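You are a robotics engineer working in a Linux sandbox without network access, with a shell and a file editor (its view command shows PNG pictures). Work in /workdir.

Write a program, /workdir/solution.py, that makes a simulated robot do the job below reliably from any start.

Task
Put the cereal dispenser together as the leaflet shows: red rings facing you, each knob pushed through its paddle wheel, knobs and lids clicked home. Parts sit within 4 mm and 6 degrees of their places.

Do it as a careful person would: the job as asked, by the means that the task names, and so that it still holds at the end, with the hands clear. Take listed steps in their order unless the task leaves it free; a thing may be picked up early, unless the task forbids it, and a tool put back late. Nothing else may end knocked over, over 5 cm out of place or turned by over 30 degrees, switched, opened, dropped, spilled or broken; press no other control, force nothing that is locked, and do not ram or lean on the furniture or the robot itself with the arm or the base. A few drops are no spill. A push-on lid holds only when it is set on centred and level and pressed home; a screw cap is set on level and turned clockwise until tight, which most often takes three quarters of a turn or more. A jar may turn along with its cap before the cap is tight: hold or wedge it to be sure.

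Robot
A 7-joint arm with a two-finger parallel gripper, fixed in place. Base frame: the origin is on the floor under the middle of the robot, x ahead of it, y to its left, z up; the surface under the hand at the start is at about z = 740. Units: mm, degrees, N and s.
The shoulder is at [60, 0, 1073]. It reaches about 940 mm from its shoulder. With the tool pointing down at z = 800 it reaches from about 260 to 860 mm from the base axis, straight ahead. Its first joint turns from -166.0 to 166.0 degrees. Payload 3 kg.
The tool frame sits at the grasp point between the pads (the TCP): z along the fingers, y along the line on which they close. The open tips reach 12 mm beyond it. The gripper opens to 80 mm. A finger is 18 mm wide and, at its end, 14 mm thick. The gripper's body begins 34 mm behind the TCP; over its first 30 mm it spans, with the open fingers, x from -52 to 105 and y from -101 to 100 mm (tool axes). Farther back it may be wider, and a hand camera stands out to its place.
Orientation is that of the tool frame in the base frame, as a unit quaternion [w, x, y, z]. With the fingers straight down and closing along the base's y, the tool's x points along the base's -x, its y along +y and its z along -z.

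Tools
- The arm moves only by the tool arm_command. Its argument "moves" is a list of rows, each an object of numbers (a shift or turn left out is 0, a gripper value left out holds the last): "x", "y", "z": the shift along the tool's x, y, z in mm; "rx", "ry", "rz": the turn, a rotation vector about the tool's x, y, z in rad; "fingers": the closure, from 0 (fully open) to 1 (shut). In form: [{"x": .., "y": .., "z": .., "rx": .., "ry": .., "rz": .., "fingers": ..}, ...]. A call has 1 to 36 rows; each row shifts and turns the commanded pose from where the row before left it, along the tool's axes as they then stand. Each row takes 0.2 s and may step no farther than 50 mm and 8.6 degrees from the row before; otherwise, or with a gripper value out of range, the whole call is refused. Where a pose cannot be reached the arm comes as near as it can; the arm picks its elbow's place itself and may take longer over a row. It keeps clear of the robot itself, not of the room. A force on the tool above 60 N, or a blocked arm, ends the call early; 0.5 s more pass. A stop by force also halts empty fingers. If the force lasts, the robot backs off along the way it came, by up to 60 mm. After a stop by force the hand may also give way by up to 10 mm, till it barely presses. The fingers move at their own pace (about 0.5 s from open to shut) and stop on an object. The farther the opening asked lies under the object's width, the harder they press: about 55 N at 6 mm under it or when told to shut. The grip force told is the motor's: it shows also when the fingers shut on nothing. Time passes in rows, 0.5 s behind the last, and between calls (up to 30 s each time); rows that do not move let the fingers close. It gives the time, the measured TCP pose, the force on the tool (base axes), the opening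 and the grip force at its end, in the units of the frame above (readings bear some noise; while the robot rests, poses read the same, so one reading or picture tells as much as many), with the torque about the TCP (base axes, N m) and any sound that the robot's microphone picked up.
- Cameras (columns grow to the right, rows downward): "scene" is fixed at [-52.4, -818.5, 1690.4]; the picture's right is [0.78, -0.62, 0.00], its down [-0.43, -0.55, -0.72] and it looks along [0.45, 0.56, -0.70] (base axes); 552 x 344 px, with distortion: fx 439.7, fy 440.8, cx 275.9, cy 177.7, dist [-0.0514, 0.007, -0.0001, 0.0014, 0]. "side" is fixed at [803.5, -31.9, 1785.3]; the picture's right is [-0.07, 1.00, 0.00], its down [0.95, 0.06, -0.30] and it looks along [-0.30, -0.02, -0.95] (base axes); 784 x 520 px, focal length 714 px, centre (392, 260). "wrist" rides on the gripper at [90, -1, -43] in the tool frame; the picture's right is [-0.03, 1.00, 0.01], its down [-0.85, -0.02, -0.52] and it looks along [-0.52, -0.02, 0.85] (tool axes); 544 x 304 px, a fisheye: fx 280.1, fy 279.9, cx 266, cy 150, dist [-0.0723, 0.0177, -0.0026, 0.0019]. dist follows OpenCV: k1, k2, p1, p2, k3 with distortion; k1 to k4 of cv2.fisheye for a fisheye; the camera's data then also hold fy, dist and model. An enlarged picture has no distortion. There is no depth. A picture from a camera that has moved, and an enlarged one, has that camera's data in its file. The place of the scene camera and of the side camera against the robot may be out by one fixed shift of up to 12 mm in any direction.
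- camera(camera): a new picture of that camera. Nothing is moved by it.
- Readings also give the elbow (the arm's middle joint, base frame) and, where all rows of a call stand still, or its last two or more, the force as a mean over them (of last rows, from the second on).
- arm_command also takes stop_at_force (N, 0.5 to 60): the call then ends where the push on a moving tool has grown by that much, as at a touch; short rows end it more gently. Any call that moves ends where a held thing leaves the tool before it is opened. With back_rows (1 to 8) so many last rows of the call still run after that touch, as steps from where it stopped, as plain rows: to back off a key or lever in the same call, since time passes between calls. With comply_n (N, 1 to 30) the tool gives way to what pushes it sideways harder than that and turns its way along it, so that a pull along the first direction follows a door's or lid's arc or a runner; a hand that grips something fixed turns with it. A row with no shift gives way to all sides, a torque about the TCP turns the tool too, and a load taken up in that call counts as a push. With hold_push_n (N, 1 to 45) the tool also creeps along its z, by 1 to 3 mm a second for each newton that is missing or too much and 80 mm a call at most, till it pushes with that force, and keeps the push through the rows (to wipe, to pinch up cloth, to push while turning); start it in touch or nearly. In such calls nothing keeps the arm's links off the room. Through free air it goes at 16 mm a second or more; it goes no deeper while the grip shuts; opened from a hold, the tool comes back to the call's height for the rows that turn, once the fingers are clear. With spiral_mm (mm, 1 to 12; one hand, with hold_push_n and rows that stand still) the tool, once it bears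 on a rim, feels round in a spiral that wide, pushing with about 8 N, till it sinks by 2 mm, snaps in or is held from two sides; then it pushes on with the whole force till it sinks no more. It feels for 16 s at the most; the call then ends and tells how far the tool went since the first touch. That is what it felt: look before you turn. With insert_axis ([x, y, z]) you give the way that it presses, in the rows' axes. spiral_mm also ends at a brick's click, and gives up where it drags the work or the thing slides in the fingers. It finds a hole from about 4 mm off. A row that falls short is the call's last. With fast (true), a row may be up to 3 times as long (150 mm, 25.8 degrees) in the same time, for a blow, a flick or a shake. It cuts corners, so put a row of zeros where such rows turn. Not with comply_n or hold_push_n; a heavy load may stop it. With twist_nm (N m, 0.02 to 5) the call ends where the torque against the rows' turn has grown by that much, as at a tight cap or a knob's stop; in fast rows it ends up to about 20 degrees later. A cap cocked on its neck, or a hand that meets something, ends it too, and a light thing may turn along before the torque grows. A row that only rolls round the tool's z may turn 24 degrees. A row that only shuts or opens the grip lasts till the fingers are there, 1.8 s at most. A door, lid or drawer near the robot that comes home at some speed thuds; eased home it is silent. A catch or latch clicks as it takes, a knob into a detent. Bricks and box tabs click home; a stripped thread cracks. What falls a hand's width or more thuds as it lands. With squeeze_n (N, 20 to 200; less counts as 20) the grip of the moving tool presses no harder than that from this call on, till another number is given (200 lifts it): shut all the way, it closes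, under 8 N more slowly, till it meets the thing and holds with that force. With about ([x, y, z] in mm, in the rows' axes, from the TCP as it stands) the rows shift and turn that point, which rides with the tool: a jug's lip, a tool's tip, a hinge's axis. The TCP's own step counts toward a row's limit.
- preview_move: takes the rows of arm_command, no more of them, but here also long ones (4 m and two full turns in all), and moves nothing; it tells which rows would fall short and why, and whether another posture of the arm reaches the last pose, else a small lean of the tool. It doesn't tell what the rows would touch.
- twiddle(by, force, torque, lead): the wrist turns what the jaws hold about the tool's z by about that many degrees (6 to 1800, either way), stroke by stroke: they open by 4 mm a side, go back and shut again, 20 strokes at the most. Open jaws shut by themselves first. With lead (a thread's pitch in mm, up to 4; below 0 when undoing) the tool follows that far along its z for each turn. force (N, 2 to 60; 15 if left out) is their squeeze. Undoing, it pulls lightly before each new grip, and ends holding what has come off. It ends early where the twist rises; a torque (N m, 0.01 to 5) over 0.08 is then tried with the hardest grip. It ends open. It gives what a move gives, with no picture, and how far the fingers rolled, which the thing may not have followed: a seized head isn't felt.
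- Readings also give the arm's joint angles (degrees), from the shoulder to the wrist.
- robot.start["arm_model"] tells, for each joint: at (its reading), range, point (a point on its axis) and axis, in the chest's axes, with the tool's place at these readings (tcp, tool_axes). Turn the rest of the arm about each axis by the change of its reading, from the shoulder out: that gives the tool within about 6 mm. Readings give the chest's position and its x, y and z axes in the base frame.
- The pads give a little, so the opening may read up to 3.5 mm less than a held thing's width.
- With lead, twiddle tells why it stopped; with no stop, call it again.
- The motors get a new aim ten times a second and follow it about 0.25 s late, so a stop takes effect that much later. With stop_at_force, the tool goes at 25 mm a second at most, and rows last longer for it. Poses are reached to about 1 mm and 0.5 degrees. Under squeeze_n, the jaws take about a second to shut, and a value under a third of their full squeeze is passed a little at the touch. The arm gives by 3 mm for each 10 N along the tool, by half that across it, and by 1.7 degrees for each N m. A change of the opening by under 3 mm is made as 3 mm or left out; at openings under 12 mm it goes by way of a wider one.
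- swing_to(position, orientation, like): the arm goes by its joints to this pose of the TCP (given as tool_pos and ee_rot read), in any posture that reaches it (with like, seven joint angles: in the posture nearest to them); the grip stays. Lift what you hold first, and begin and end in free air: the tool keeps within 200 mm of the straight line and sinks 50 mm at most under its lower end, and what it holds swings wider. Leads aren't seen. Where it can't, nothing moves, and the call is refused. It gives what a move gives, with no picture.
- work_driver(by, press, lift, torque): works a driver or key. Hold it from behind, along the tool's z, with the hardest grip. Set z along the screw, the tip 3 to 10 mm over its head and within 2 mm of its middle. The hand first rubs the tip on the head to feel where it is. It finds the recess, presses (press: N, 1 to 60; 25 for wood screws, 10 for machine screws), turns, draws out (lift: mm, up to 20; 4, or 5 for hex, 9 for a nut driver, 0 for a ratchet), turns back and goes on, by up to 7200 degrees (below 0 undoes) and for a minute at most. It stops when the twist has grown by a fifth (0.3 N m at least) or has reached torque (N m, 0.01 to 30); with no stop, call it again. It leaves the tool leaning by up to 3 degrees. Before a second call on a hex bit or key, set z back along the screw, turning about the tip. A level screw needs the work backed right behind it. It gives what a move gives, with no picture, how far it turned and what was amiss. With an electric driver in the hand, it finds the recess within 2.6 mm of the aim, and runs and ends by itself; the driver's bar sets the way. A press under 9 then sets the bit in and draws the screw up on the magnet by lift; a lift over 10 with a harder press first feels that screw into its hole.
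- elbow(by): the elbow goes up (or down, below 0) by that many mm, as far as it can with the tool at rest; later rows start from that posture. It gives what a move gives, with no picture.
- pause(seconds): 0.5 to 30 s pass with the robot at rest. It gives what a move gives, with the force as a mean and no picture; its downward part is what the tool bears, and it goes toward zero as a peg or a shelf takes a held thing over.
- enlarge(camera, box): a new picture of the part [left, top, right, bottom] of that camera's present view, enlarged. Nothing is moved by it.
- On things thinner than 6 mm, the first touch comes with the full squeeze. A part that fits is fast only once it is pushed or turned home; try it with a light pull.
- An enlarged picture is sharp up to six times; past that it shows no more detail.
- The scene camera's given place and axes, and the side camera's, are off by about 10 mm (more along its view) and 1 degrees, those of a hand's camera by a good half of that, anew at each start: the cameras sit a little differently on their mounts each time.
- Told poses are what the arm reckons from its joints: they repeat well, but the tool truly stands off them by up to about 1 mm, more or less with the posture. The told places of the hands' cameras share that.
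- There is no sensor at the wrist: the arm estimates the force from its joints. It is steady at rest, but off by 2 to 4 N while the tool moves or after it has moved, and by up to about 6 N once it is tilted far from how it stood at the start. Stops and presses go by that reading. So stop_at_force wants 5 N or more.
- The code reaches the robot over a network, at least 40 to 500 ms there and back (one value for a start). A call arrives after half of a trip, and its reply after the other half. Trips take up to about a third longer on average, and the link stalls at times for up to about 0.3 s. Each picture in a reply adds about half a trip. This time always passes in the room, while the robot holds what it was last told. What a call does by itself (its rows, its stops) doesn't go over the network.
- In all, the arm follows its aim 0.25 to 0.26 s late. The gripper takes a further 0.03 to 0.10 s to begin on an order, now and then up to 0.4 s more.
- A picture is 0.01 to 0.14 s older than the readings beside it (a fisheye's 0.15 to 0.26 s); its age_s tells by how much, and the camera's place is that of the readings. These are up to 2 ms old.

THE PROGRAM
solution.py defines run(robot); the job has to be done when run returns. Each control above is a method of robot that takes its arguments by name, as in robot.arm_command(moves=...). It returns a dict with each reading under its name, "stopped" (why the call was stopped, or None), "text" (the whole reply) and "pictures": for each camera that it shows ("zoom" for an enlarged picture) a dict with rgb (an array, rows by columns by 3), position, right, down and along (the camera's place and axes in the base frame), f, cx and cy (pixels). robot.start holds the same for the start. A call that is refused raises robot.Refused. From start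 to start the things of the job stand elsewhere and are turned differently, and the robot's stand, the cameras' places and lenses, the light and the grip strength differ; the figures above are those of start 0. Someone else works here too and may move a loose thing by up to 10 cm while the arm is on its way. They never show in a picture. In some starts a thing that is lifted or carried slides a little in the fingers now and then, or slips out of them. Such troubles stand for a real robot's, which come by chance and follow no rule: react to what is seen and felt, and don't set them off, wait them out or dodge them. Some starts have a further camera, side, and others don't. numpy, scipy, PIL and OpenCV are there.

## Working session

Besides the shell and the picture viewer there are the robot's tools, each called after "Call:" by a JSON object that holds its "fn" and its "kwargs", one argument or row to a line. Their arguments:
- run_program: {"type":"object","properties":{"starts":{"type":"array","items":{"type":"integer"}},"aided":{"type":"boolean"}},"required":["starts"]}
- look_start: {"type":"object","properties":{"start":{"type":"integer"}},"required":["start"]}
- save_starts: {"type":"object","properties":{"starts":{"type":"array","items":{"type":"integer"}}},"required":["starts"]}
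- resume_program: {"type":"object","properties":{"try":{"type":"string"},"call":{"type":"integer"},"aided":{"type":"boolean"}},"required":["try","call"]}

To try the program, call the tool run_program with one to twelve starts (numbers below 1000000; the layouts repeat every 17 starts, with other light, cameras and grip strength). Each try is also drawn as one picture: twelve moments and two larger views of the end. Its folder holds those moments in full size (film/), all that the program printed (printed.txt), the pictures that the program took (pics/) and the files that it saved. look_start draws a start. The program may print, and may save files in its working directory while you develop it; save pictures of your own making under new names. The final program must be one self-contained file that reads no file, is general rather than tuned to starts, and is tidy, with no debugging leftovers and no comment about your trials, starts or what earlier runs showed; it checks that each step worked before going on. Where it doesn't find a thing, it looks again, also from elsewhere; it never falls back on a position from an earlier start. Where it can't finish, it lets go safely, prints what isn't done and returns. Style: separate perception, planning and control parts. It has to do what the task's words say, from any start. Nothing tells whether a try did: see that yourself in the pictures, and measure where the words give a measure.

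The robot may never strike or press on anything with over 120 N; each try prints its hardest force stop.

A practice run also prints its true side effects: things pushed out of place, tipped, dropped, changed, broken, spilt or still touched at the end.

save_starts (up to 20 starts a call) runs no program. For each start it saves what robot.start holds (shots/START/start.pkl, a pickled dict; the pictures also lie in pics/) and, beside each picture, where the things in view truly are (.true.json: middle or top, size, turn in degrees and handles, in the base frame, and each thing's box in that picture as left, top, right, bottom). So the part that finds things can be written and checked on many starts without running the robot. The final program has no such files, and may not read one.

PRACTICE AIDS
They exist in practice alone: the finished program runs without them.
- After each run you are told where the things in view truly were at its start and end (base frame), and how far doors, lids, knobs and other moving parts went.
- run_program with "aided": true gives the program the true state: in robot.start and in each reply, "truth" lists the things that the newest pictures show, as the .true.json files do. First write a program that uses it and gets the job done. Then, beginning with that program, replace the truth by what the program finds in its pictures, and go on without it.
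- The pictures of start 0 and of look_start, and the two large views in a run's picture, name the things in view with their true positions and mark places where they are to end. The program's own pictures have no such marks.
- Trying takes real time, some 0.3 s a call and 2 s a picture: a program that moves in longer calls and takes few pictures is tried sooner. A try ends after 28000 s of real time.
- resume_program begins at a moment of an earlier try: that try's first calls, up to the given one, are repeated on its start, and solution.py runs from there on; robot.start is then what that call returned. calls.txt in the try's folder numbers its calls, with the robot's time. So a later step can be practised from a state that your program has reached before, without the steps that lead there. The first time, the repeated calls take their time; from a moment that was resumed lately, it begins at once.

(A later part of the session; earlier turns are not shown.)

View /workdir/runs/081_start270/film.png

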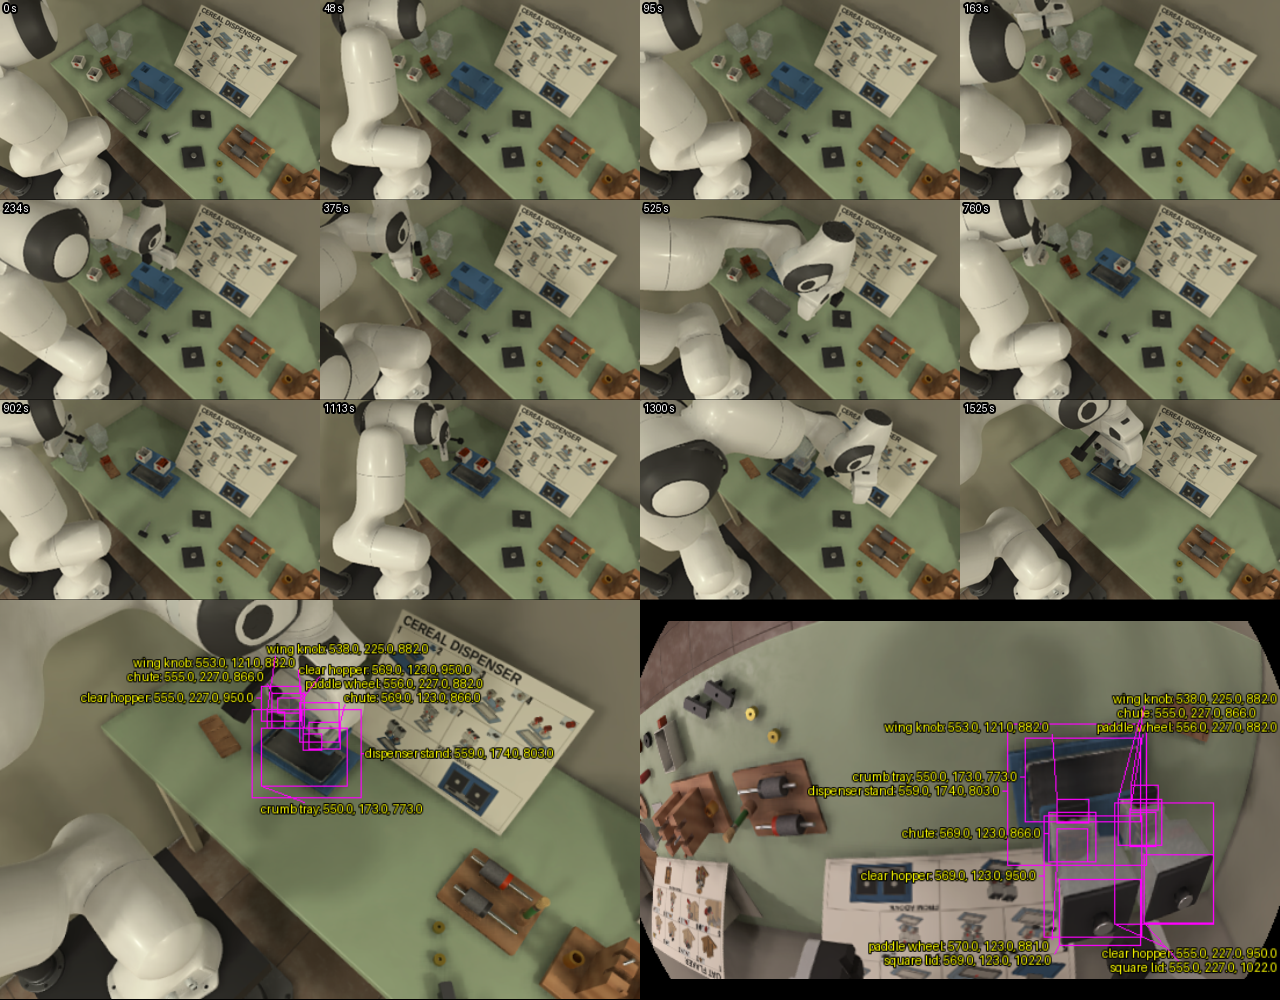

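```bash
cd /workdir && sed -n 420,1000p solution.py
```

```text
            if other.kind.host is part.kind and other.side is not None and part.side in (0, other.side):
                self.move(other, self.seat(other.kind, other.side))

    def wall_gap(self, points):
        return -carry(inv(self.wall), points)[..., 1]

    def depth(self, place):
        """How far a place lies behind the foremost spot, which is close to the table's front edge."""
        return max(((place - spot)[:3, 3] @ self.wall[:3, 0] for spot in self.spots), default=np.inf)

    def behind_kit(self, place):
        """How far a place lies behind the hindmost spot, toward the leaflet and the back wall."""
        return min(((place - spot)[:3, 3] @ self.wall[:3, 0] for spot in self.spots), default=0.0)

    def note_layout(self):
        for part in [part for part in self.parts if part.side is None and self.behind_kit(part.pose) < 50]:
            if lean(part.pose) < 1 and part.pose[2, 3] < self.table + 11 and part.kind is not WHEEL:
                for spot in (part.pose @ shift(y=y) for y in ((0, -55, 55) if part.kind is TRAY else (0,))):
                    if self.off_spots(spot) > 30:
                        self.spots.append(spot)
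        self.bound([circle(150, 0), *(spot[None, :3, 3] for spot in self.spots),
                    *(self.bulk(part.kind, part.pose) for part in self.parts)])

    def off_spots(self, place):
        return min((norm(spot[:2, 3] - place[:2, 3]) for spot in self.spots), default=np.inf)

    def bound(self, clouds):
        self.spread = ConvexHull(np.concatenate(clouds)[:, :2]).equations

    def overhang(self, points):
        """How far the points reach out beyond the kit, to where the leaflet and other things stand."""
        return (points[:, :2] @ self.spread[:, :2].T + self.spread[:, 2]).max(1)

    def in_the_way(self, part, camera):
        """The shapes that may hide the part from the camera, each with its pose in the camera's frame."""
        eye, middle = camera[:3, 3], self.middle(part)
        line = np.linspace(eye, middle, 12)
        reach = self.scale * np.ptp(part.kind.bulk, axis=0).max()
        return [(other.kind.shape, self.sized(inv(camera) @ other.pose)) for other in self.parts
                if other is not part and self.distance_to(other, line).min() < reach]

    def distance_to(self, part, points):
        local = carry(inv(part.pose), points)
        boxes = self.scale * np.array(part.kind.boxes)
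        return np.min([norm(local - np.clip(local, low, high), axis=1) for low, high in boxes], axis=0)

    def room_for(self, part, place):
        """How far the part, at that pose, would be from the others and from the wall."""
        points = self.bulk(part.kind, place)
        return min(self.distance(points, part).min(), self.wall_gap(points).min())

    def distance(self, points, but=None):
        """Each point's distance from the nearest part."""
        distances = [self.distance_to(part, points) for part in self.parts if part is not but]
        return np.min([np.full(len(points), np.inf), *distances], axis=0)


# ======================================================================================================
# Perception
# ======================================================================================================

class Picture:
    """A picture of the wrist camera. An enlarged one counts only as far as it lies within a whole one."""

    def __init__(self, data, whole=None):
        self.data = data
        self.rgb = np.asarray(data["rgb"], np.uint8)
        self.size = np.array(self.rgb.shape[1::-1])
        self.focal = data["f"]
        axes = Rotation.from_matrix(np.c_[data["right"], data["down"], data["along"]]).as_matrix()
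        self.told = pose(data["position"], axes)
        self.whole = whole
        self.tool, self.fingers = None, []  # the tool's pose, and the fingers' in its frame
        self.free = np.zeros(self.rgb.shape[:2], np.uint8)
        self.free[3:-3, 3:-3] = 1
        self._tones = {}

    def project(self, points):
        """Column and row of points that are given in the camera's frame."""
        flat = points[..., :2] / np.maximum(points[..., 2:], 1.0)
        if self.data.get("model") == "fisheye":
            radius = np.maximum(norm(flat, axis=-1, keepdims=True), 1e-9)
            angle = np.arctan(radius)
            flat = flat / radius * angle * np.polyval([*self.data["dist"][3::-1], 1], angle ** 2)
        return flat * (self.focal, self.data.get("fy", self.focal)) + (self.data["cx"] - 0.5, self.data["cy"] - 0.5)

    def shows(self, points):
        """Which of the points, given in the camera's frame, fall within the picture."""
        pixels = np.rint(np.clip(self.project(points), 0, self.size - 1)).astype(int)
        inside = (self.free[pixels[..., 1], pixels[..., 0]] > 0) & (points[..., 2] > 0.55 * norm(points, axis=-1))
        return inside if self.whole is None else inside & self.whole.shows(points)

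    def box_about(self, points):
        """Left, top, right and bottom of a box round the points, short of the picture's stretched sides."""
        limits = self.size * [(0.15, 0), (0.85, 1)]
        pixels = np.clip(self.project(points), *limits)
        margin = 12 + 0.06 * np.ptp(pixels, axis=0).max()
        corners = np.clip([pixels.min(0) - margin, pixels.max(0) + margin], *limits)
        return corners.astype(int).ravel().tolist()

    def area(self, shape, place, margin=0):
        """The pixels of a shape at that pose in the camera's frame, and those within a margin of them."""
        mask = np.zeros_like(self.free)
        for corners in np.clip(self.project(carry(place, shape.triangles)), -2e4, 2e4).astype(np.int32):
            cv2.fillConvexPoly(mask, corners, 1)
        return cv2.dilate(mask, np.ones((2 * margin + 1,) * 2)) > 0

    def cover(self, shape, place):
        self.free[self.area(shape, place, 2)] = 0

    def stands_out(self, shape, place, tint):
        """How much more of a tint the clearest part of a shape has than its surroundings."""
        inside, near = (self.area(shape, place, margin) & (self.free > 0) for margin in (0, 15))
        if not (inside.any() and (near ^ inside).any()):
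            return 0.0
        tinted = np.log(cv2.blur(self.rgb, (5, 5)) + 25.0) @ tint
        return np.percentile(tinted[inside], 85) - np.median(tinted[near ^ inside])

    def tones(self, pixels, blur):
        """Logarithmic colours at a grid of pixels, so that contrast does not depend on the light."""
        if blur not in self._tones:
            smooth = cv2.GaussianBlur(self.rgb.astype(np.float32), (0, 0), blur)
            self._tones[blur] = np.log(smooth + 25)
        return cv2.remap(self._tones[blur], pixels.astype(np.float32), None, cv2.INTER_LINEAR,
                         borderMode=cv2.BORDER_REPLICATE)

    def edges_across(self, pixels, normals, reach, stride, keep=6):
        """The clearest edges along each normal: their offsets in pixels and their clarity from 0 to 1."""
        count = max(int(np.ceil(reach / stride)), 4) + 2
        offsets = stride * np.arange(-count, count + 1.0)
        lines = pixels[:, None] + offsets[:, None] * normals[:, None]
        along = stride * normals[:, None, ::-1] * (1, -1)
        strips = [self.tones(lines + side * along, 0.7 * stride) for side in (-3, -1.5, 0, 1.5, 3)]
        profile = np.mean(strips, axis=0)
        slope = norm(profile[:, 2:] - profile[:, :-2], axis=2)
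        askew = norm(strips[3] - strips[1], axis=2)[:, 2:-2]
        before, middle, after = slope[:, :-2], slope[:, 1:-1], slope[:, 2:]
        faint = max(3.5 * np.percentile(slope, 35), 0.025)
        clarity = middle ** 2 / (middle ** 2 + faint ** 2 + 2 * askew ** 2)
        clarity *= (middle / (middle.max(1, keepdims=True) + 1e-9)) ** 0.3 * ((middle > before) & (middle >= after))
        between = 0.5 * (before - after) / np.minimum(before - 2 * middle + after, -1e-9)
        places = offsets[2:-2] + stride * np.clip(between, -0.5, 0.5)
        best = np.argsort(-clarity, axis=1)[:, :keep]
        return np.take_along_axis(places, best, 1), np.take_along_axis(clarity, best, 1)


@dataclass
class Sight:
    """A shape in a picture; place(values) gives its pose in the camera's frame for the values being fitted."""
    picture: Picture
    shape: Shape
    place: object
    blockers: list  # other shapes, each with its pose in the camera's frame

    def visible(self, place, spacing):
        points, directions = self.shape.outline(inv(place)[:3, 3], spacing)
        seen = self.picture.shows(carry(place, points))
        for shape, its_place in self.blockers:
            back = inv(its_place)
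            seen[seen] = ~shape.hides(back[:3, 3], carry(back @ place, points[seen]))
        return points[seen], directions[seen]

    def share_in_view(self, place):
        return len(self.visible(place, 4)[0]) / max(1, len(self.shape.outline(inv(place)[:3, 3], 4)[0]))

    def measure(self, values, spread, share):
        """Searches for edges across the outline, as far as that share of the spread can move it.

        Gives, in strides of the search: each point's motion per unit of spread, and its edges with their clarity.
        """
        place, project = self.place(values), self.picture.project
        corners = self.shape.triangles.reshape(-1, 3)
        pixel = norm(carry(place, corners.mean(0))) / self.picture.focal
        points, directions = self.visible(place, max(3 * pixel, np.ptp(corners, axis=0).max() / 70))
        if len(points) < 8:
            return None
        pixels = project(carry(place, points))
        normals = unit(project(carry(place, points + 0.1 * directions)) - pixels)[:, ::-1] * (1, -1)
        moved = [project(carry(self.place(values + step), points)) - pixels for step in np.diag(spread) / 100]
        motion = 100 * np.einsum("kij,ij->ik", np.array(moved), normals)
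        reach = 2.2 * share * np.percentile(norm(motion, axis=1), 80)
        stride = round(max(1.0, 0.22 / pixel, reach / 16), 1)
        offsets, clarity = self.picture.edges_across(pixels, normals, reach, stride)
        return motion / stride, offsets / stride, clarity


def agreement(offsets, clarity, predicted, width):
    return (clarity * np.exp(-0.5 * ((offsets - predicted[..., None]) / width) ** 2)).max(-1)


def settle(motion, offsets, clarity, step, so_far, widths):
    """Least squares that weighs each edge by how well it already agrees; values are in units of the spread."""
    for width in widths:
        misses = offsets - (motion @ step)[:, None]
        weights = clarity * np.exp(-0.5 * (misses / width) ** 2)
        weights /= (weights.sum(1, keepdims=True) + 0.15) * 6 * width ** 2
        stiffness = motion.T @ (motion * weights.sum(1)[:, None]) + np.eye(len(step))
        step = step + np.linalg.solve(stiffness, motion.T @ (weights * misses).sum(1) - so_far - step)
    return step


def likely_steps(motion, offsets, clarity, share):
    """Out of many trial steps, the few that put most of the outline on edges."""
    thin = slice(None, None, max(1, len(motion) // 250))
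    motion, offsets, clarity = motion[thin], offsets[thin], clarity[thin]
    trials = share * np.random.default_rng(0).standard_normal((3000, motion.shape[1]))
    table = agreement(offsets, clarity, np.arange(-25.0, 26)[:, None], 1.8)
    cells = np.clip(np.rint(trials @ motion.T).astype(int) + 25, 0, 50)
    return trials[np.argsort(-np.take_along_axis(table, cells, 0).mean(1))[:8]]


def fit(sights, spread):
    """The values, each expected within its spread of zero, that lay the shapes on the pictures' edges.

    With them comes their support: the mean clarity of the edges under the fitted outline. It is less where the
    edges of one direction are missing, as they are for a part that was slid along its own side.
    """
    spread = np.asarray(spread, float)
    so_far = np.zeros(len(spread))
    for share in (1.0, 0.3, 0.08, 0.0):
        measured = [found for sight in sights if (found := sight.measure(so_far * spread, spread, share))]
        if not measured:
            return 0 * spread, 0.0
        motion, offsets, clarity = map(np.concatenate, zip(*measured))
        starts = [0 * spread, *(likely_steps(motion, offsets, clarity, share) if share > 0.1 else [])]
        steps = [settle(motion, offsets, clarity, start, so_far, (2.2, 1.8, 1.5, 1.2, 1, 1, 1)) for start in starts]
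        supports = [agreement(offsets, clarity, motion @ step, 1.2).mean() for step in steps]
        best = np.argmax([support - 0.002 * norm(so_far + step) ** 2 for support, step in zip(supports, steps)])
        so_far = so_far + steps[best]
    agreed = agreement(offsets, clarity, motion @ steps[best], 1.2)
    ways = (motion[:, :2] / spread[:2] @ circle(1, 0)[:, :2].T) ** 2
    return so_far * spread, min(supports[best], 1.5 * np.min(agreed @ ways / (ways.sum(0) + 1e-9)))


CELL = 3.0  # the size of a pixel in a plan of the table


def slopes_of(image, signed):
    """An image's slopes as complex numbers; unsigned ones have their angle doubled, so that opposites agree."""
    slopes = (cv2.Sobel(image, -1, 1, 0) + 1j * cv2.Sobel(image, -1, 0, 1)) / 8
    return slopes if signed else slopes ** 2 / (np.abs(slopes) + 1e-9)


def channels(numbers):
    return np.dstack([numbers.real, numbers.imag]).astype(np.float32)


def plan_edges(views, kind, grid):
    """The directions of the edges in the kind's tint that the views agree on, over a level grid of points."""
    total, weights = 0, 1e-9
    for picture, camera in views:
        points = carry(inv(camera), grid)
        slopes = slopes_of(picture.tones(picture.project(points), 0.7) @ (kind.tint or BRIGHT), kind.tint)
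        steepness = np.abs(unit(grid - camera[:3, 3])[..., 2])
        weight = cv2.erode(picture.shows(points).astype(np.uint8), np.ones((3, 3))) * steepness ** 6
        total = total + weight * slopes / np.hypot(np.abs(slopes), 0.04)
        weights = weights + weight
    return channels(total / weights)


def plan_template(kind, lie, scale, yaw):
    """The directions of the edges in the plan of a part that lies that way."""
    half = int(scale * max(np.hypot(middle + x, y) for middle, x, y, _ in lie.plan) / CELL) + 4
    image = np.zeros((2 * half + 1,) * 2)
    for middle, half_x, half_y, sign in lie.plan:
        corners = carry(turn("z", yaw) @ shift(middle), oblong(half_x, half_y, 0))[:, :2] * scale / CELL + half
        image += sign * cv2.fillConvexPoly(np.zeros_like(image), np.rint(corners * 16).astype(np.int32), 1, shift=4)
    slopes = slopes_of(cv2.GaussianBlur(image, (0, 0), 0.6 + half / 40), kind.tint)
    return channels(slopes / np.abs(slopes).sum())


def plan_matches(views, kind, lie, scene, count):
    """The poses on the table at which the lie's plan matches the views best, each with its score."""
    xs, ys = np.arange(120, 1080, CELL), np.arange(-660, 840, CELL)
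    grid = np.stack(np.meshgrid(xs, ys, scene.table + scene.scale * lie.plan_height), -1)[:, :, 0]
    edges = plan_edges(views, kind, grid)
< truncated lines 277-320 >
...kind, as laid out or also fallen, each with a weight."""
    lies = kind.lies if fallen else kind.lies[:1]
    if not lies[0].plan:
        tiles = np.array(list(product(range(250, 1100, 140), range(-600, 850, 140), [scene.table + 70])))
        for spot in tiles[(scene.overhang(tiles) < (kind.stray if fallen else 200)) & (scene.wall_gap(tiles) > -30)]:
            yield 1.0, outline_matches(views, kind, lies, scene, spot)[0]
        return
    for lid in scene.of_kind(LID, [None]) if fallen and kind is KNOB else ():  # on a lid, a knob shows no plan
        yield 0.5, outline_matches(views, kind, lies, scene, scene.middle(lid))[0]
    for lie in lies:
        for score, place in plan_matches(views, kind, lie, scene, 5 if lies[1:] else 8):
            middle = scene.middle(Part(kind, place))
            yield score, outline_matches(views, kind, lies, scene, middle)[0] if fallen else place


def table_end(views, middle):
    """A frame on the table's left end, with y pointing off the table: the clearest long line left of the middle."""
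    offsets, rated = np.arange(330, 900, CELL), []
    for yaw in np.arange(-30, 30.1, 0.75):
        grid = carry(upright(middle, yaw), np.stack(np.meshgrid(np.linspace(-260, 200, 40), offsets, 0), -1)[:, :, 0])
        scores = 0
        for picture, camera in views:
            points = carry(inv(camera), grid)
            tones, shown = picture.tones(picture.project(points), 0.7), picture.shows(points)
            steps = (tones[4:] - tones[:-4]) * (shown[4:] & shown[:-4])[..., None]
            scores = scores + norm(np.median(steps, axis=1), axis=1)
        rated.append((scores.max(), upright(middle, yaw) @ shift(y=offsets[2 + scores.argmax()])))
    return max(rated, key=itemgetter(0))[1]


# How far a fit may move a part: along x, y, z and about x, y, z.
ROUGH = (6, 6, 0, 0, 0, 6)
LEANING = (5, 5, 6, 7, 7, 5)
FINE = (2, 2, 0.7, 0, 0, 2)
SEATED = (2, 2, 3, 2, 2, 2)
GRIPPED = (3, 0.6, 3, 0.7, 4, 0.7)  # in the tool's frame: a part slides and swivels between the pads
TWIRLED = (3, 0.6, 3, 2, 4, 6)  # a lid also spins about its round handle


class Vision:
    """Takes pictures with the wrist camera and lays the parts' shapes on them."""

    def __init__(self, robot, arm, scene):
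        self.robot, self.arm, self.scene = robot, arm, scene
        self.whole = Picture(robot.start["pictures"]["wrist"])
        self.told_mount = inv(arm.pose) @ self.whole.told
        self.mount = self.told_mount  # the camera's pose in the tool's frame

    def snap(self, points=None, mask_fingers=True):
        """A whole picture, or one that is enlarged about some points."""
        self.arm.rest()
        if points is None:
            picture = Picture(self.robot.camera(camera="wrist")["pictures"]["wrist"])
        else:
            box = self.whole.box_about(carry(inv(self.arm.pose @ self.mount), points))
            picture = Picture(self.robot.enlarge(camera="wrist", box=box)["pictures"]["zoom"], self.whole)
        picture.tool = picture.told @ inv(self.told_mount)
        picture.fingers = finger_places(self.arm.opening)
        for place in picture.fingers if mask_fingers else []:
            picture.cover(FINGER_BULK, inv(self.mount) @ place)
        return picture

    def snap_part(self, part, wider=1.0):
        self.arm.rest()
        if self.scene.held:
            self.scene.held.pose = self.arm.pose @ self.scene.in_hand
        middle = self.scene.middle(part)
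        return self.snap(middle + wider * (self.scene.bulk(part.kind, part.pose) - middle))

    def snap_fingers(self):
        tips = [carry(self.arm.pose @ place, FINGER.triangles[:, 0]) for place in finger_places(self.arm.opening)]
        return self.snap(np.concatenate(tips), mask_fingers=False)

    def views(self, pictures):
        return [(picture, picture.tool @ self.mount) for picture in pictures]

    def calibrate(self, stand, pictures, of_fingers):
        """Finds the camera's place on the hand together with the stand's pose, its front, and the kit's size."""
        def improve(state, pictures, of_fingers, share):
            _, place, scale, mount = state

            def of_stand(tool, values):
                return inv(tool @ mount @ nudge(values[5:])) @ place @ upright(values[:3], values[3]) @ np.diag(
                    [scale + values[4]] * 3 + [1])

            def of_finger(finger, values):
                return inv(mount @ nudge(values[5:])) @ finger

            sights = [Sight(picture, STAND.shape, partial(of_stand, picture.tool), []) for picture in pictures]
            sights += [Sight(picture, FINGER, partial(of_finger, finger), [])
                       for picture in of_fingers for finger in picture.fingers]
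            values, support = fit(sights, share * np.array([6, 6, 5, 2, 0.04, 4, 4, 5, 0.5, 0.5, 0.5]))
            return support, place @ upright(values[:3], values[3]), scale + values[4], mount @ nudge(values[5:])

        close = [picture for picture in pictures if picture.whole]
        states = [(0, stand.pose @ turn("z", yaw), self.scene.scale, self.mount) for yaw in (0, 180)]
        for _ in range(3):
            states = [improve(state, close, [], 1.0) for state in states]
        state = max(states, key=itemgetter(0))
        for fingers in ([], of_fingers):
            state = improve(state, pictures, fingers, 0.4)
        if state[0] > STAND.clear:
            _, stand.pose, self.scene.scale, self.mount = state
            self.scene.table = stand.pose[2, 3]
        return state[0] > STAND.clear

    def measure(self, part, pictures, spread, frame=None):
        """The support and the pose of the best fit near the part's pose; the spread is meant in the frame."""
        frame = pose(self.scene.middle(part)) if frame is None else frame

        def place(seen_frame, member, values):
            return seen_frame @ nudge(values) @ self.scene.sized(inv(frame) @ member.pose)

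        sights = [Sight(picture, member.kind.shape, partial(place, inv(camera) @ frame, member),
                        self.scene.in_the_way(member, camera))
                  for (picture, camera), member in product(self.views(pictures), self.scene.group(part))]
        values, support = fit(sights, spread)
        return support, frame @ nudge(values) @ inv(frame) @ part.pose

    def track(self, part, spread):
        """Looks at a part and corrects its pose. Tells whether it is there."""
        support, found = self.measure(part, [self.snap_part(part)], spread)
        faint = part.side or not part.kind.tint  # the hand shades a fitted part, and a mirror's edges may fade
        seen = support > part.kind.clear * (0.7 if faint else 1)
        if seen:
            self.scene.move(part, found)
        return seen

    def share_in_view(self, part, place, pictures):
        """How much of the part's outline, at that pose, the best of the pictures shows."""
        return max(Sight(picture, part.kind.shape, None, self.scene.in_the_way(part, camera)).share_in_view(
            self.scene.sized(inv(camera) @ place)) for picture, camera in self.views(pictures))

    def track_held(self):
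        """Looks how the held part sits in the fingers, between which it may have slid. Tells whether it saw that."""
        def merit(fitted):
            """A fit counts for less if it rests on fewer edges, or is shifted across the pads, which leave no play."""
            support, place = fitted
            across = abs((inv(picture.tool) @ place @ inv(scene.in_hand))[1, 3])
            lost = in_view / max(self.share_in_view(part, place, [picture]), 0.01)
            return support / max(1, lost / 1.15) - 0.25 * max(0, across - 0.7)

        scene, part = self.scene, self.scene.held
        picture, fits, spread = self.snap_part(part), [], TWIRLED if part.kind is LID else GRIPPED
        in_view = self.share_in_view(part, part.pose, [picture])
        support, found = self.measure(part, [picture], np.multiply(GRIPPED, (0.3, 1, 0.3, 1, 0.2, 1)), picture.tool)
        for slide, swivel in product((0, 5, 10, 15), (0, -9, 9)):
            part.pose = shift(z=-slide) @ picture.tool @ turn("y", swivel) @ scene.in_hand
            fits.append(self.measure(part, [picture], spread, picture.tool))
        part.pose = max(fits, key=merit)[1]
        slid = self.measure(part, [picture], spread, picture.tool)
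        sunk = picture.tool[2, 3] - (slid[1] @ inv(found) @ picture.tool)[2, 3] > 2
        doubt = min(0.22, 0.05 + gap(found, slid[1])[1] / 100) if sunk else 0.22
        seen = support > 0.8 * part.kind.clear
        if merit(slid) > merit((support, found)) + doubt or not seen:
            seen, found = slid[0] > part.kind.clear, slid[1]
        if seen:
            scene.in_hand = inv(picture.tool) @ found
        part.pose = picture.tool @ scene.in_hand
        return seen

    def track_stand(self, stand):
        """Finds the stand again, with what is fitted to it, even if it was pushed aside. Tells whether it did."""
        whole, before, fits = self.snap(), stand.pose, []
        for _, place in [(0, before), *plan_matches(self.views([whole]), STAND, STAND.lies[0], self.scene, 3)]:
            yaw = heading(before) + wrap(heading(place) - heading(before), 180)
            place = upright((*place[:2, 3], self.scene.table), yaw)
            for _ in range(2):
                self.scene.move(stand, place)
                support, place = self.measure(stand, [whole], ROUGH)
            fits.append((support - min(0.06, sum(gap(before, place)) / 200), place))
        self.scene.move(stand, max(fits, key=itemgetter(0))[1])
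        if self.track(stand, (2, 2, 0, 0, 0, 1)):
            return True
        self.scene.move(stand, before)
        return False

    def is_seated(self, part):
        """Looks whether the part sits where it is meant to. Its distance from the camera is the least certain."""
        picture = self.snap_part(part)
        support, found = self.measure(part, [picture], SEATED)
        middle = self.scene.middle(part)
        offset = carry(found @ inv(part.pose), middle) - middle
        view = unit(middle - (picture.tool @ self.mount)[:3, 3])
        distance, angle = norm(offset - 0.5 * (offset @ view) * view), gap(found, part.pose)[1]
        return support > max(part.kind.clear, 0.35) and distance < 3.5 and angle < 4.5

    def candidates(self, kind, pictures, fallen):
        """Things on the table that may be parts of that kind, as laid out or also fallen; the likeliest first."""
        scene, rated, distinct = self.scene, [], []
        for weight, place in guesses(self.views(pictures), kind, scene, fallen):
            support, place = self.measure(Part(kind, place), pictures, ROUGH)
            if fallen:
                support = max(support, self.measure(Part(kind, place), pictures, LEANING)[0] - 0.05)
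            rated.append((weight * support * scene.can_be(Part(kind, place)), Part(kind, place)))
        for _, part in sorted(rated, key=itemgetter(0), reverse=True):
            middle = scene.middle(part)
            if scene.may_hold(kind, middle) and all(norm(middle - scene.middle(other)) > 20 for other in distinct):
                distinct.append(part)
        return distinct

    def identify(self, part, pictures):
        """Finds how a loose part lies, level or leaning on something. Tells whether it is such a part at all."""
        scene, kind, views, fits = self.scene, part.kind, self.views(pictures), []
        matches = outline_matches(views, kind, kind.lies, scene, scene.middle(part))[:4]
        if scene.middle(part)[2] > scene.table + 100:  # on the dispenser it may lie across a rim
            matches += [shift(z=20) @ part.pose @ turn("y", tilt) for tilt in (0, 20, -20, 38, -38)]
        for guess, doubt in [(part.pose, 0.04), *((match, 0) for match in matches)]:
            part.pose = guess
            for spread, handicap in ((ROUGH, doubt), (FINE, doubt), (LEANING, 0.1), (LEANING, 0.1)):
                support, part.pose = self.measure(part, pictures, spread)
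                possible = (scene.can_be(part) and self.share_in_view(part, part.pose, pictures) > 0.25
                            and not self.lacks_handle(part, views))
                fits.append((support * possible - handicap, part.pose))
        support, part.pose = max(fits, key=itemgetter(0))
        alike = {HOPPER: scene.of_kind(CHUTE, [-1, 1]), KNOB: scene.of_kind(LID)}.get(kind, [])
        blends_in = any(scene.distance_to(other, scene.bulk(kind, part.pose)).min() < 3 for other in alike)
        return support > kind.clear and (blends_in or not kind.tint or any(
            picture.stands_out(kind.shape, scene.sized(inv(camera) @ part.pose), kind.tint) > 0.17
            for picture, camera in views))

    def lacks_handle(self, part, views):
        """Whether the pose has a lid's shiny handle on top although no view shows it there."""
        spots = carry(self.scene.sized(part.pose), [circle(6, 34), circle(34, 14)])
        tones = (np.median(picture.tones(picture.project(carry(inv(camera), spots)), 0.7) @ BRIGHT, axis=1)
                 for picture, camera in views)
        return part.kind is LID and lean(part.pose) < 90 and all(handle - plate < 0.22 for handle, plate in tones)

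    def face_ring(self, chute, pictures):
        """Turns the chute's frame so that its front is the side with the red ring, or the only side not seen bare."""
        possible = {0, 90, 180, 270}
        for picture, yaw in ((picture, yaw) for picture in pictures for yaw in range(0, 360, 90)):
            face = inv(picture.tool @ self.mount) @ self.scene.sized(chute.pose @ turn("z", yaw)) @ RING
            points = carry(face, [circle(8, 0), circle(8, 0) + (-17, 17, 0)])
            if unit(face[:3, 2]) @ unit(face[:3, 3]) < -0.12 and picture.shows(points).all():
                ring, wall = np.median(picture.tones(picture.project(points), 0.7) @ RED, axis=1)
                if ring - wall > 0.2:
                    possible = {yaw}
                    break
                possible.discard(yaw)
        if len(possible) == 1:
            chute.pose = chute.pose @ turn("z", *possible)
        return len(possible) == 1


# ======================================================================================================
# Planning
# ======================================================================================================

def hand(position, yaw=0.0, pitch=0.0):
    """A tool pose with the fingers down. The camera trails the heading yaw; pitch swings the tips ahead."""
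    return upright(position, yaw) @ turn("y", 180 - pitch)


def sweep(one, other, step):
    """The postures, so many degrees apart at most, through which the joints go from one to the other."""
    return np.linspace(one, other, 2 + int(np.abs(other - one).max() / step))


class Kinematics:
    """The arm's joints: where they put the tool, and a posture with the elbow up for a pose."""
```

```bash
cd /workdir && cat > /tmp/ends.py <<'EOF'
import numpy as np
# stand, tray, chute, wheel, hopper, chute, wheel, hopper, knob, lid, knob, lid : x y z yaw (true ends of run 081)
E={
270:"559 174 803 -82;550 173 773 98;569 123 866 -82;556 227 882 -82;555 227 950 -82;555 227 866 -82;570 123 881 98;569 123 950 8;553 121 882 -82;569 123 1022 7;538 225 882 -82;555 227 1022 8",
271:"563 -120 802 -98;551 -118 767 -98;574 -60 875 -98;575 -60 893 -98;558 -180 973 -98;557 -180 875 -98;558 -180 893 82;575 -60 973 -99;555 -57 894 -98;558 -180 1056 172;538 -177 894 -98;575 -60 1056 -9",
272:"600 -103 798 -96;590 -100 765 84;609 -48 865 -96;610 -48 882 84;598 -158 956 -7;597 -159 865 -97;597 -159 882 83;609 -48 956 -96;591 -46 882 -96;598 -158 1033 -97;579 -157 882 -97;609 -48 1033 -6",
273:"699 112 799 -76;690 108 768 -76;714 62 862 -76;690 164 877 103;690 163 947 -167;690 163 862 -77;715 62 877 -76;714 61 947 104;673 159 878 -77;690 163 1018 -167;698 58 878 104;713 61 1018 -166",
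274:"522 242 798 -83;511 240 763 -82;533 183 870 -83;518 302 888 97;532 184 967 7;517 302 870 -83;534 183 888 97;518 303 967 -83;514 181 888 -83;532 184 1049 -83;498 300 888 -83;518 303 1049 -83",
275:"746 -12 800 -104;736 -9 768 -104;735 -68 869 -104;763 42 885 76;763 42 960 -14;762 42 869 -104;736 -68 885 76;734 -68 960 -14;744 47 886 -104;763 42 1037 77;717 -63 886 -104;734 -68 1037 -104",
276:"694 72 804 -75;684 69 773 -75;709 20 871 -76;710 20 887 -76;681 126 959 14;682 126 871 -76;683 126 887 -76;709 19 959 104;665 121 887 -76;709 19 1034 14;692 16 887 -76;681 126 1034 -76",
277:"624 183 798 -90;613 182 764 -90;627 125 869 -90;629 242 887 90;627 125 964 -90;628 242 869 -90;628 125 887 90;627 241 964 -90;609 242 887 -90;627 125 1045 -91;608 125 887 -90;627 241 1045 -90",
278:"701 -6 788 -99;691 -4 758 -99;695 -58 852 -99;712 45 867 81;710 45 936 171;711 45 852 -99;696 -59 867 81;694 -58 936 81;694 48 868 -99;694 -58 1008 170;678 -56 868 -99;710 45 1008 170",
279:"736 99 804 -107;726 103 770 -107;721 40 876 -107;722 40 894 73;722 41 972 -17;757 154 876 -107;758 153 894 73;757 153 972 73;739 160 894 -107;722 41 1054 163;703 46 894 -107;757 153 1054 -108",
280:"566 233 793 -80;555 233 759 -80;579 176 865 -80;580 176 883 100;558 292 962 99;559 292 865 -81;560 293 883 99;580 176 962 -80;560 172 883 -80;580 176 1044 -171;540 289 883 -81;558 292 1044 -80",
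281:"554 96 803 -78;544 94 773 102;567 44 866 -78;546 148 882 102;567 44 951 102;545 148 866 -78;568 44 882 -78;545 148 951 11;551 41 882 -78;567 44 1023 102;528 144 882 -78;545 148 1023 101"}
names="stand tray chute wheel hopper chute wheel hopper knob lid knob lid".split()
per={"tray":180,"chute":360,"wheel":180,"hopper":90,"knob":180,"lid":90}
loc={}
for s,t in E.items():
    a=np.array([[float(v) for v in r.split()] for r in t.split(";")])
    yaw=np.radians(a[0,3]+90); R=np.array([[np.cos(yaw),-np.sin(yaw),0],[np.sin(yaw),np.cos(yaw),0],[0,0,1]])
    l=(a[:,:3]-a[0,:3])@R
    sc=(a[9,2]-a[0,2])/234.4
    loc[s]=(l,sc,a[:,3]-a[0,3])
ref={n:np.median([np.abs(l[i]/sc)*np.sign(l[i])*[1,np.sign(l[i,1]) if n!='tray' else 0,1] for l,sc,_ in loc.values() for i in range(12) if names[i]==n],axis=0) for n in per}
print({k:v.round(1).tolist() for k,v in ref.items()})
for s,(l,sc,dy) in loc.items():
    d=[(np.linalg.norm(l[i]-sc*ref[n]*[1,np.sign(l[i,1]),1]),n) for i,n in enumerate(names) if i]
    an=[abs((dy[i]+per[n]/2)%per[n]-per[n]/2) for i,n in enumerate(names) if i]
    print(s,"scale %.2f worst %.1f mm (%s), %.0f deg"%(sc,*max(d),max(an)))
EOF
python /tmp/ends.py; cmp solution.py runs/081_start281/solution.py && echo same file; cat runs/081_*/printed.txt | sort | uniq -c
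```

```text
{'tray': [-10.4, 0.0, -32.0], 'chute': [2.7, 55.8, 67.4], 'wheel': [3.6, 56.0, 84.1], 'hopper': [2.9, 55.7, 157.7], 'knob': [-15.3, 55.8, 84.5], 'lid': [2.9, 55.7, 234.4]}
270 scale 0.93 worst 1.4 mm (knob), 1 deg
271 scale 1.08 worst 1.0 mm (tray), 1 deg
272 scale 1.00 worst 2.1 mm (tray), 1 deg
273 scale 0.93 worst 2.0 mm (tray), 1 deg
274 scale 1.07 worst 1.4 mm (hopper), 1 deg
275 scale 1.01 worst 1.5 mm (hopper), 1 deg
276 scale 0.98 worst 2.2 mm (hopper), 1 deg
277 scale 1.05 worst 1.2 mm (wheel), 1 deg
278 scale 0.94 worst 1.9 mm (hopper), 1 deg
279 scale 1.07 worst 2.2 mm (wheel), 1 deg
280 scale 1.07 worst 2.0 mm (tray), 1 deg
281 scale 0.94 worst 1.5 mm (hopper), 1 deg
same file
      1 Setback: the arm was stopped on its way.
      1 Setback: the chute slipped out of the fingers.
      1 Setback: the hopper is not where it was.
      1 Setback: the hopper slipped out of the fingers.
      2 Setback: the lid slipped out of the fingers.
      1 Setback: the stand is not where it was.
      1 Setback: the stand slipped out of the fingers.
      3 Setback: the wing knob is not where it was.
      2 Setback: the wing knob slipped out of the fingers.
     12 The dispenser is put together.
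```

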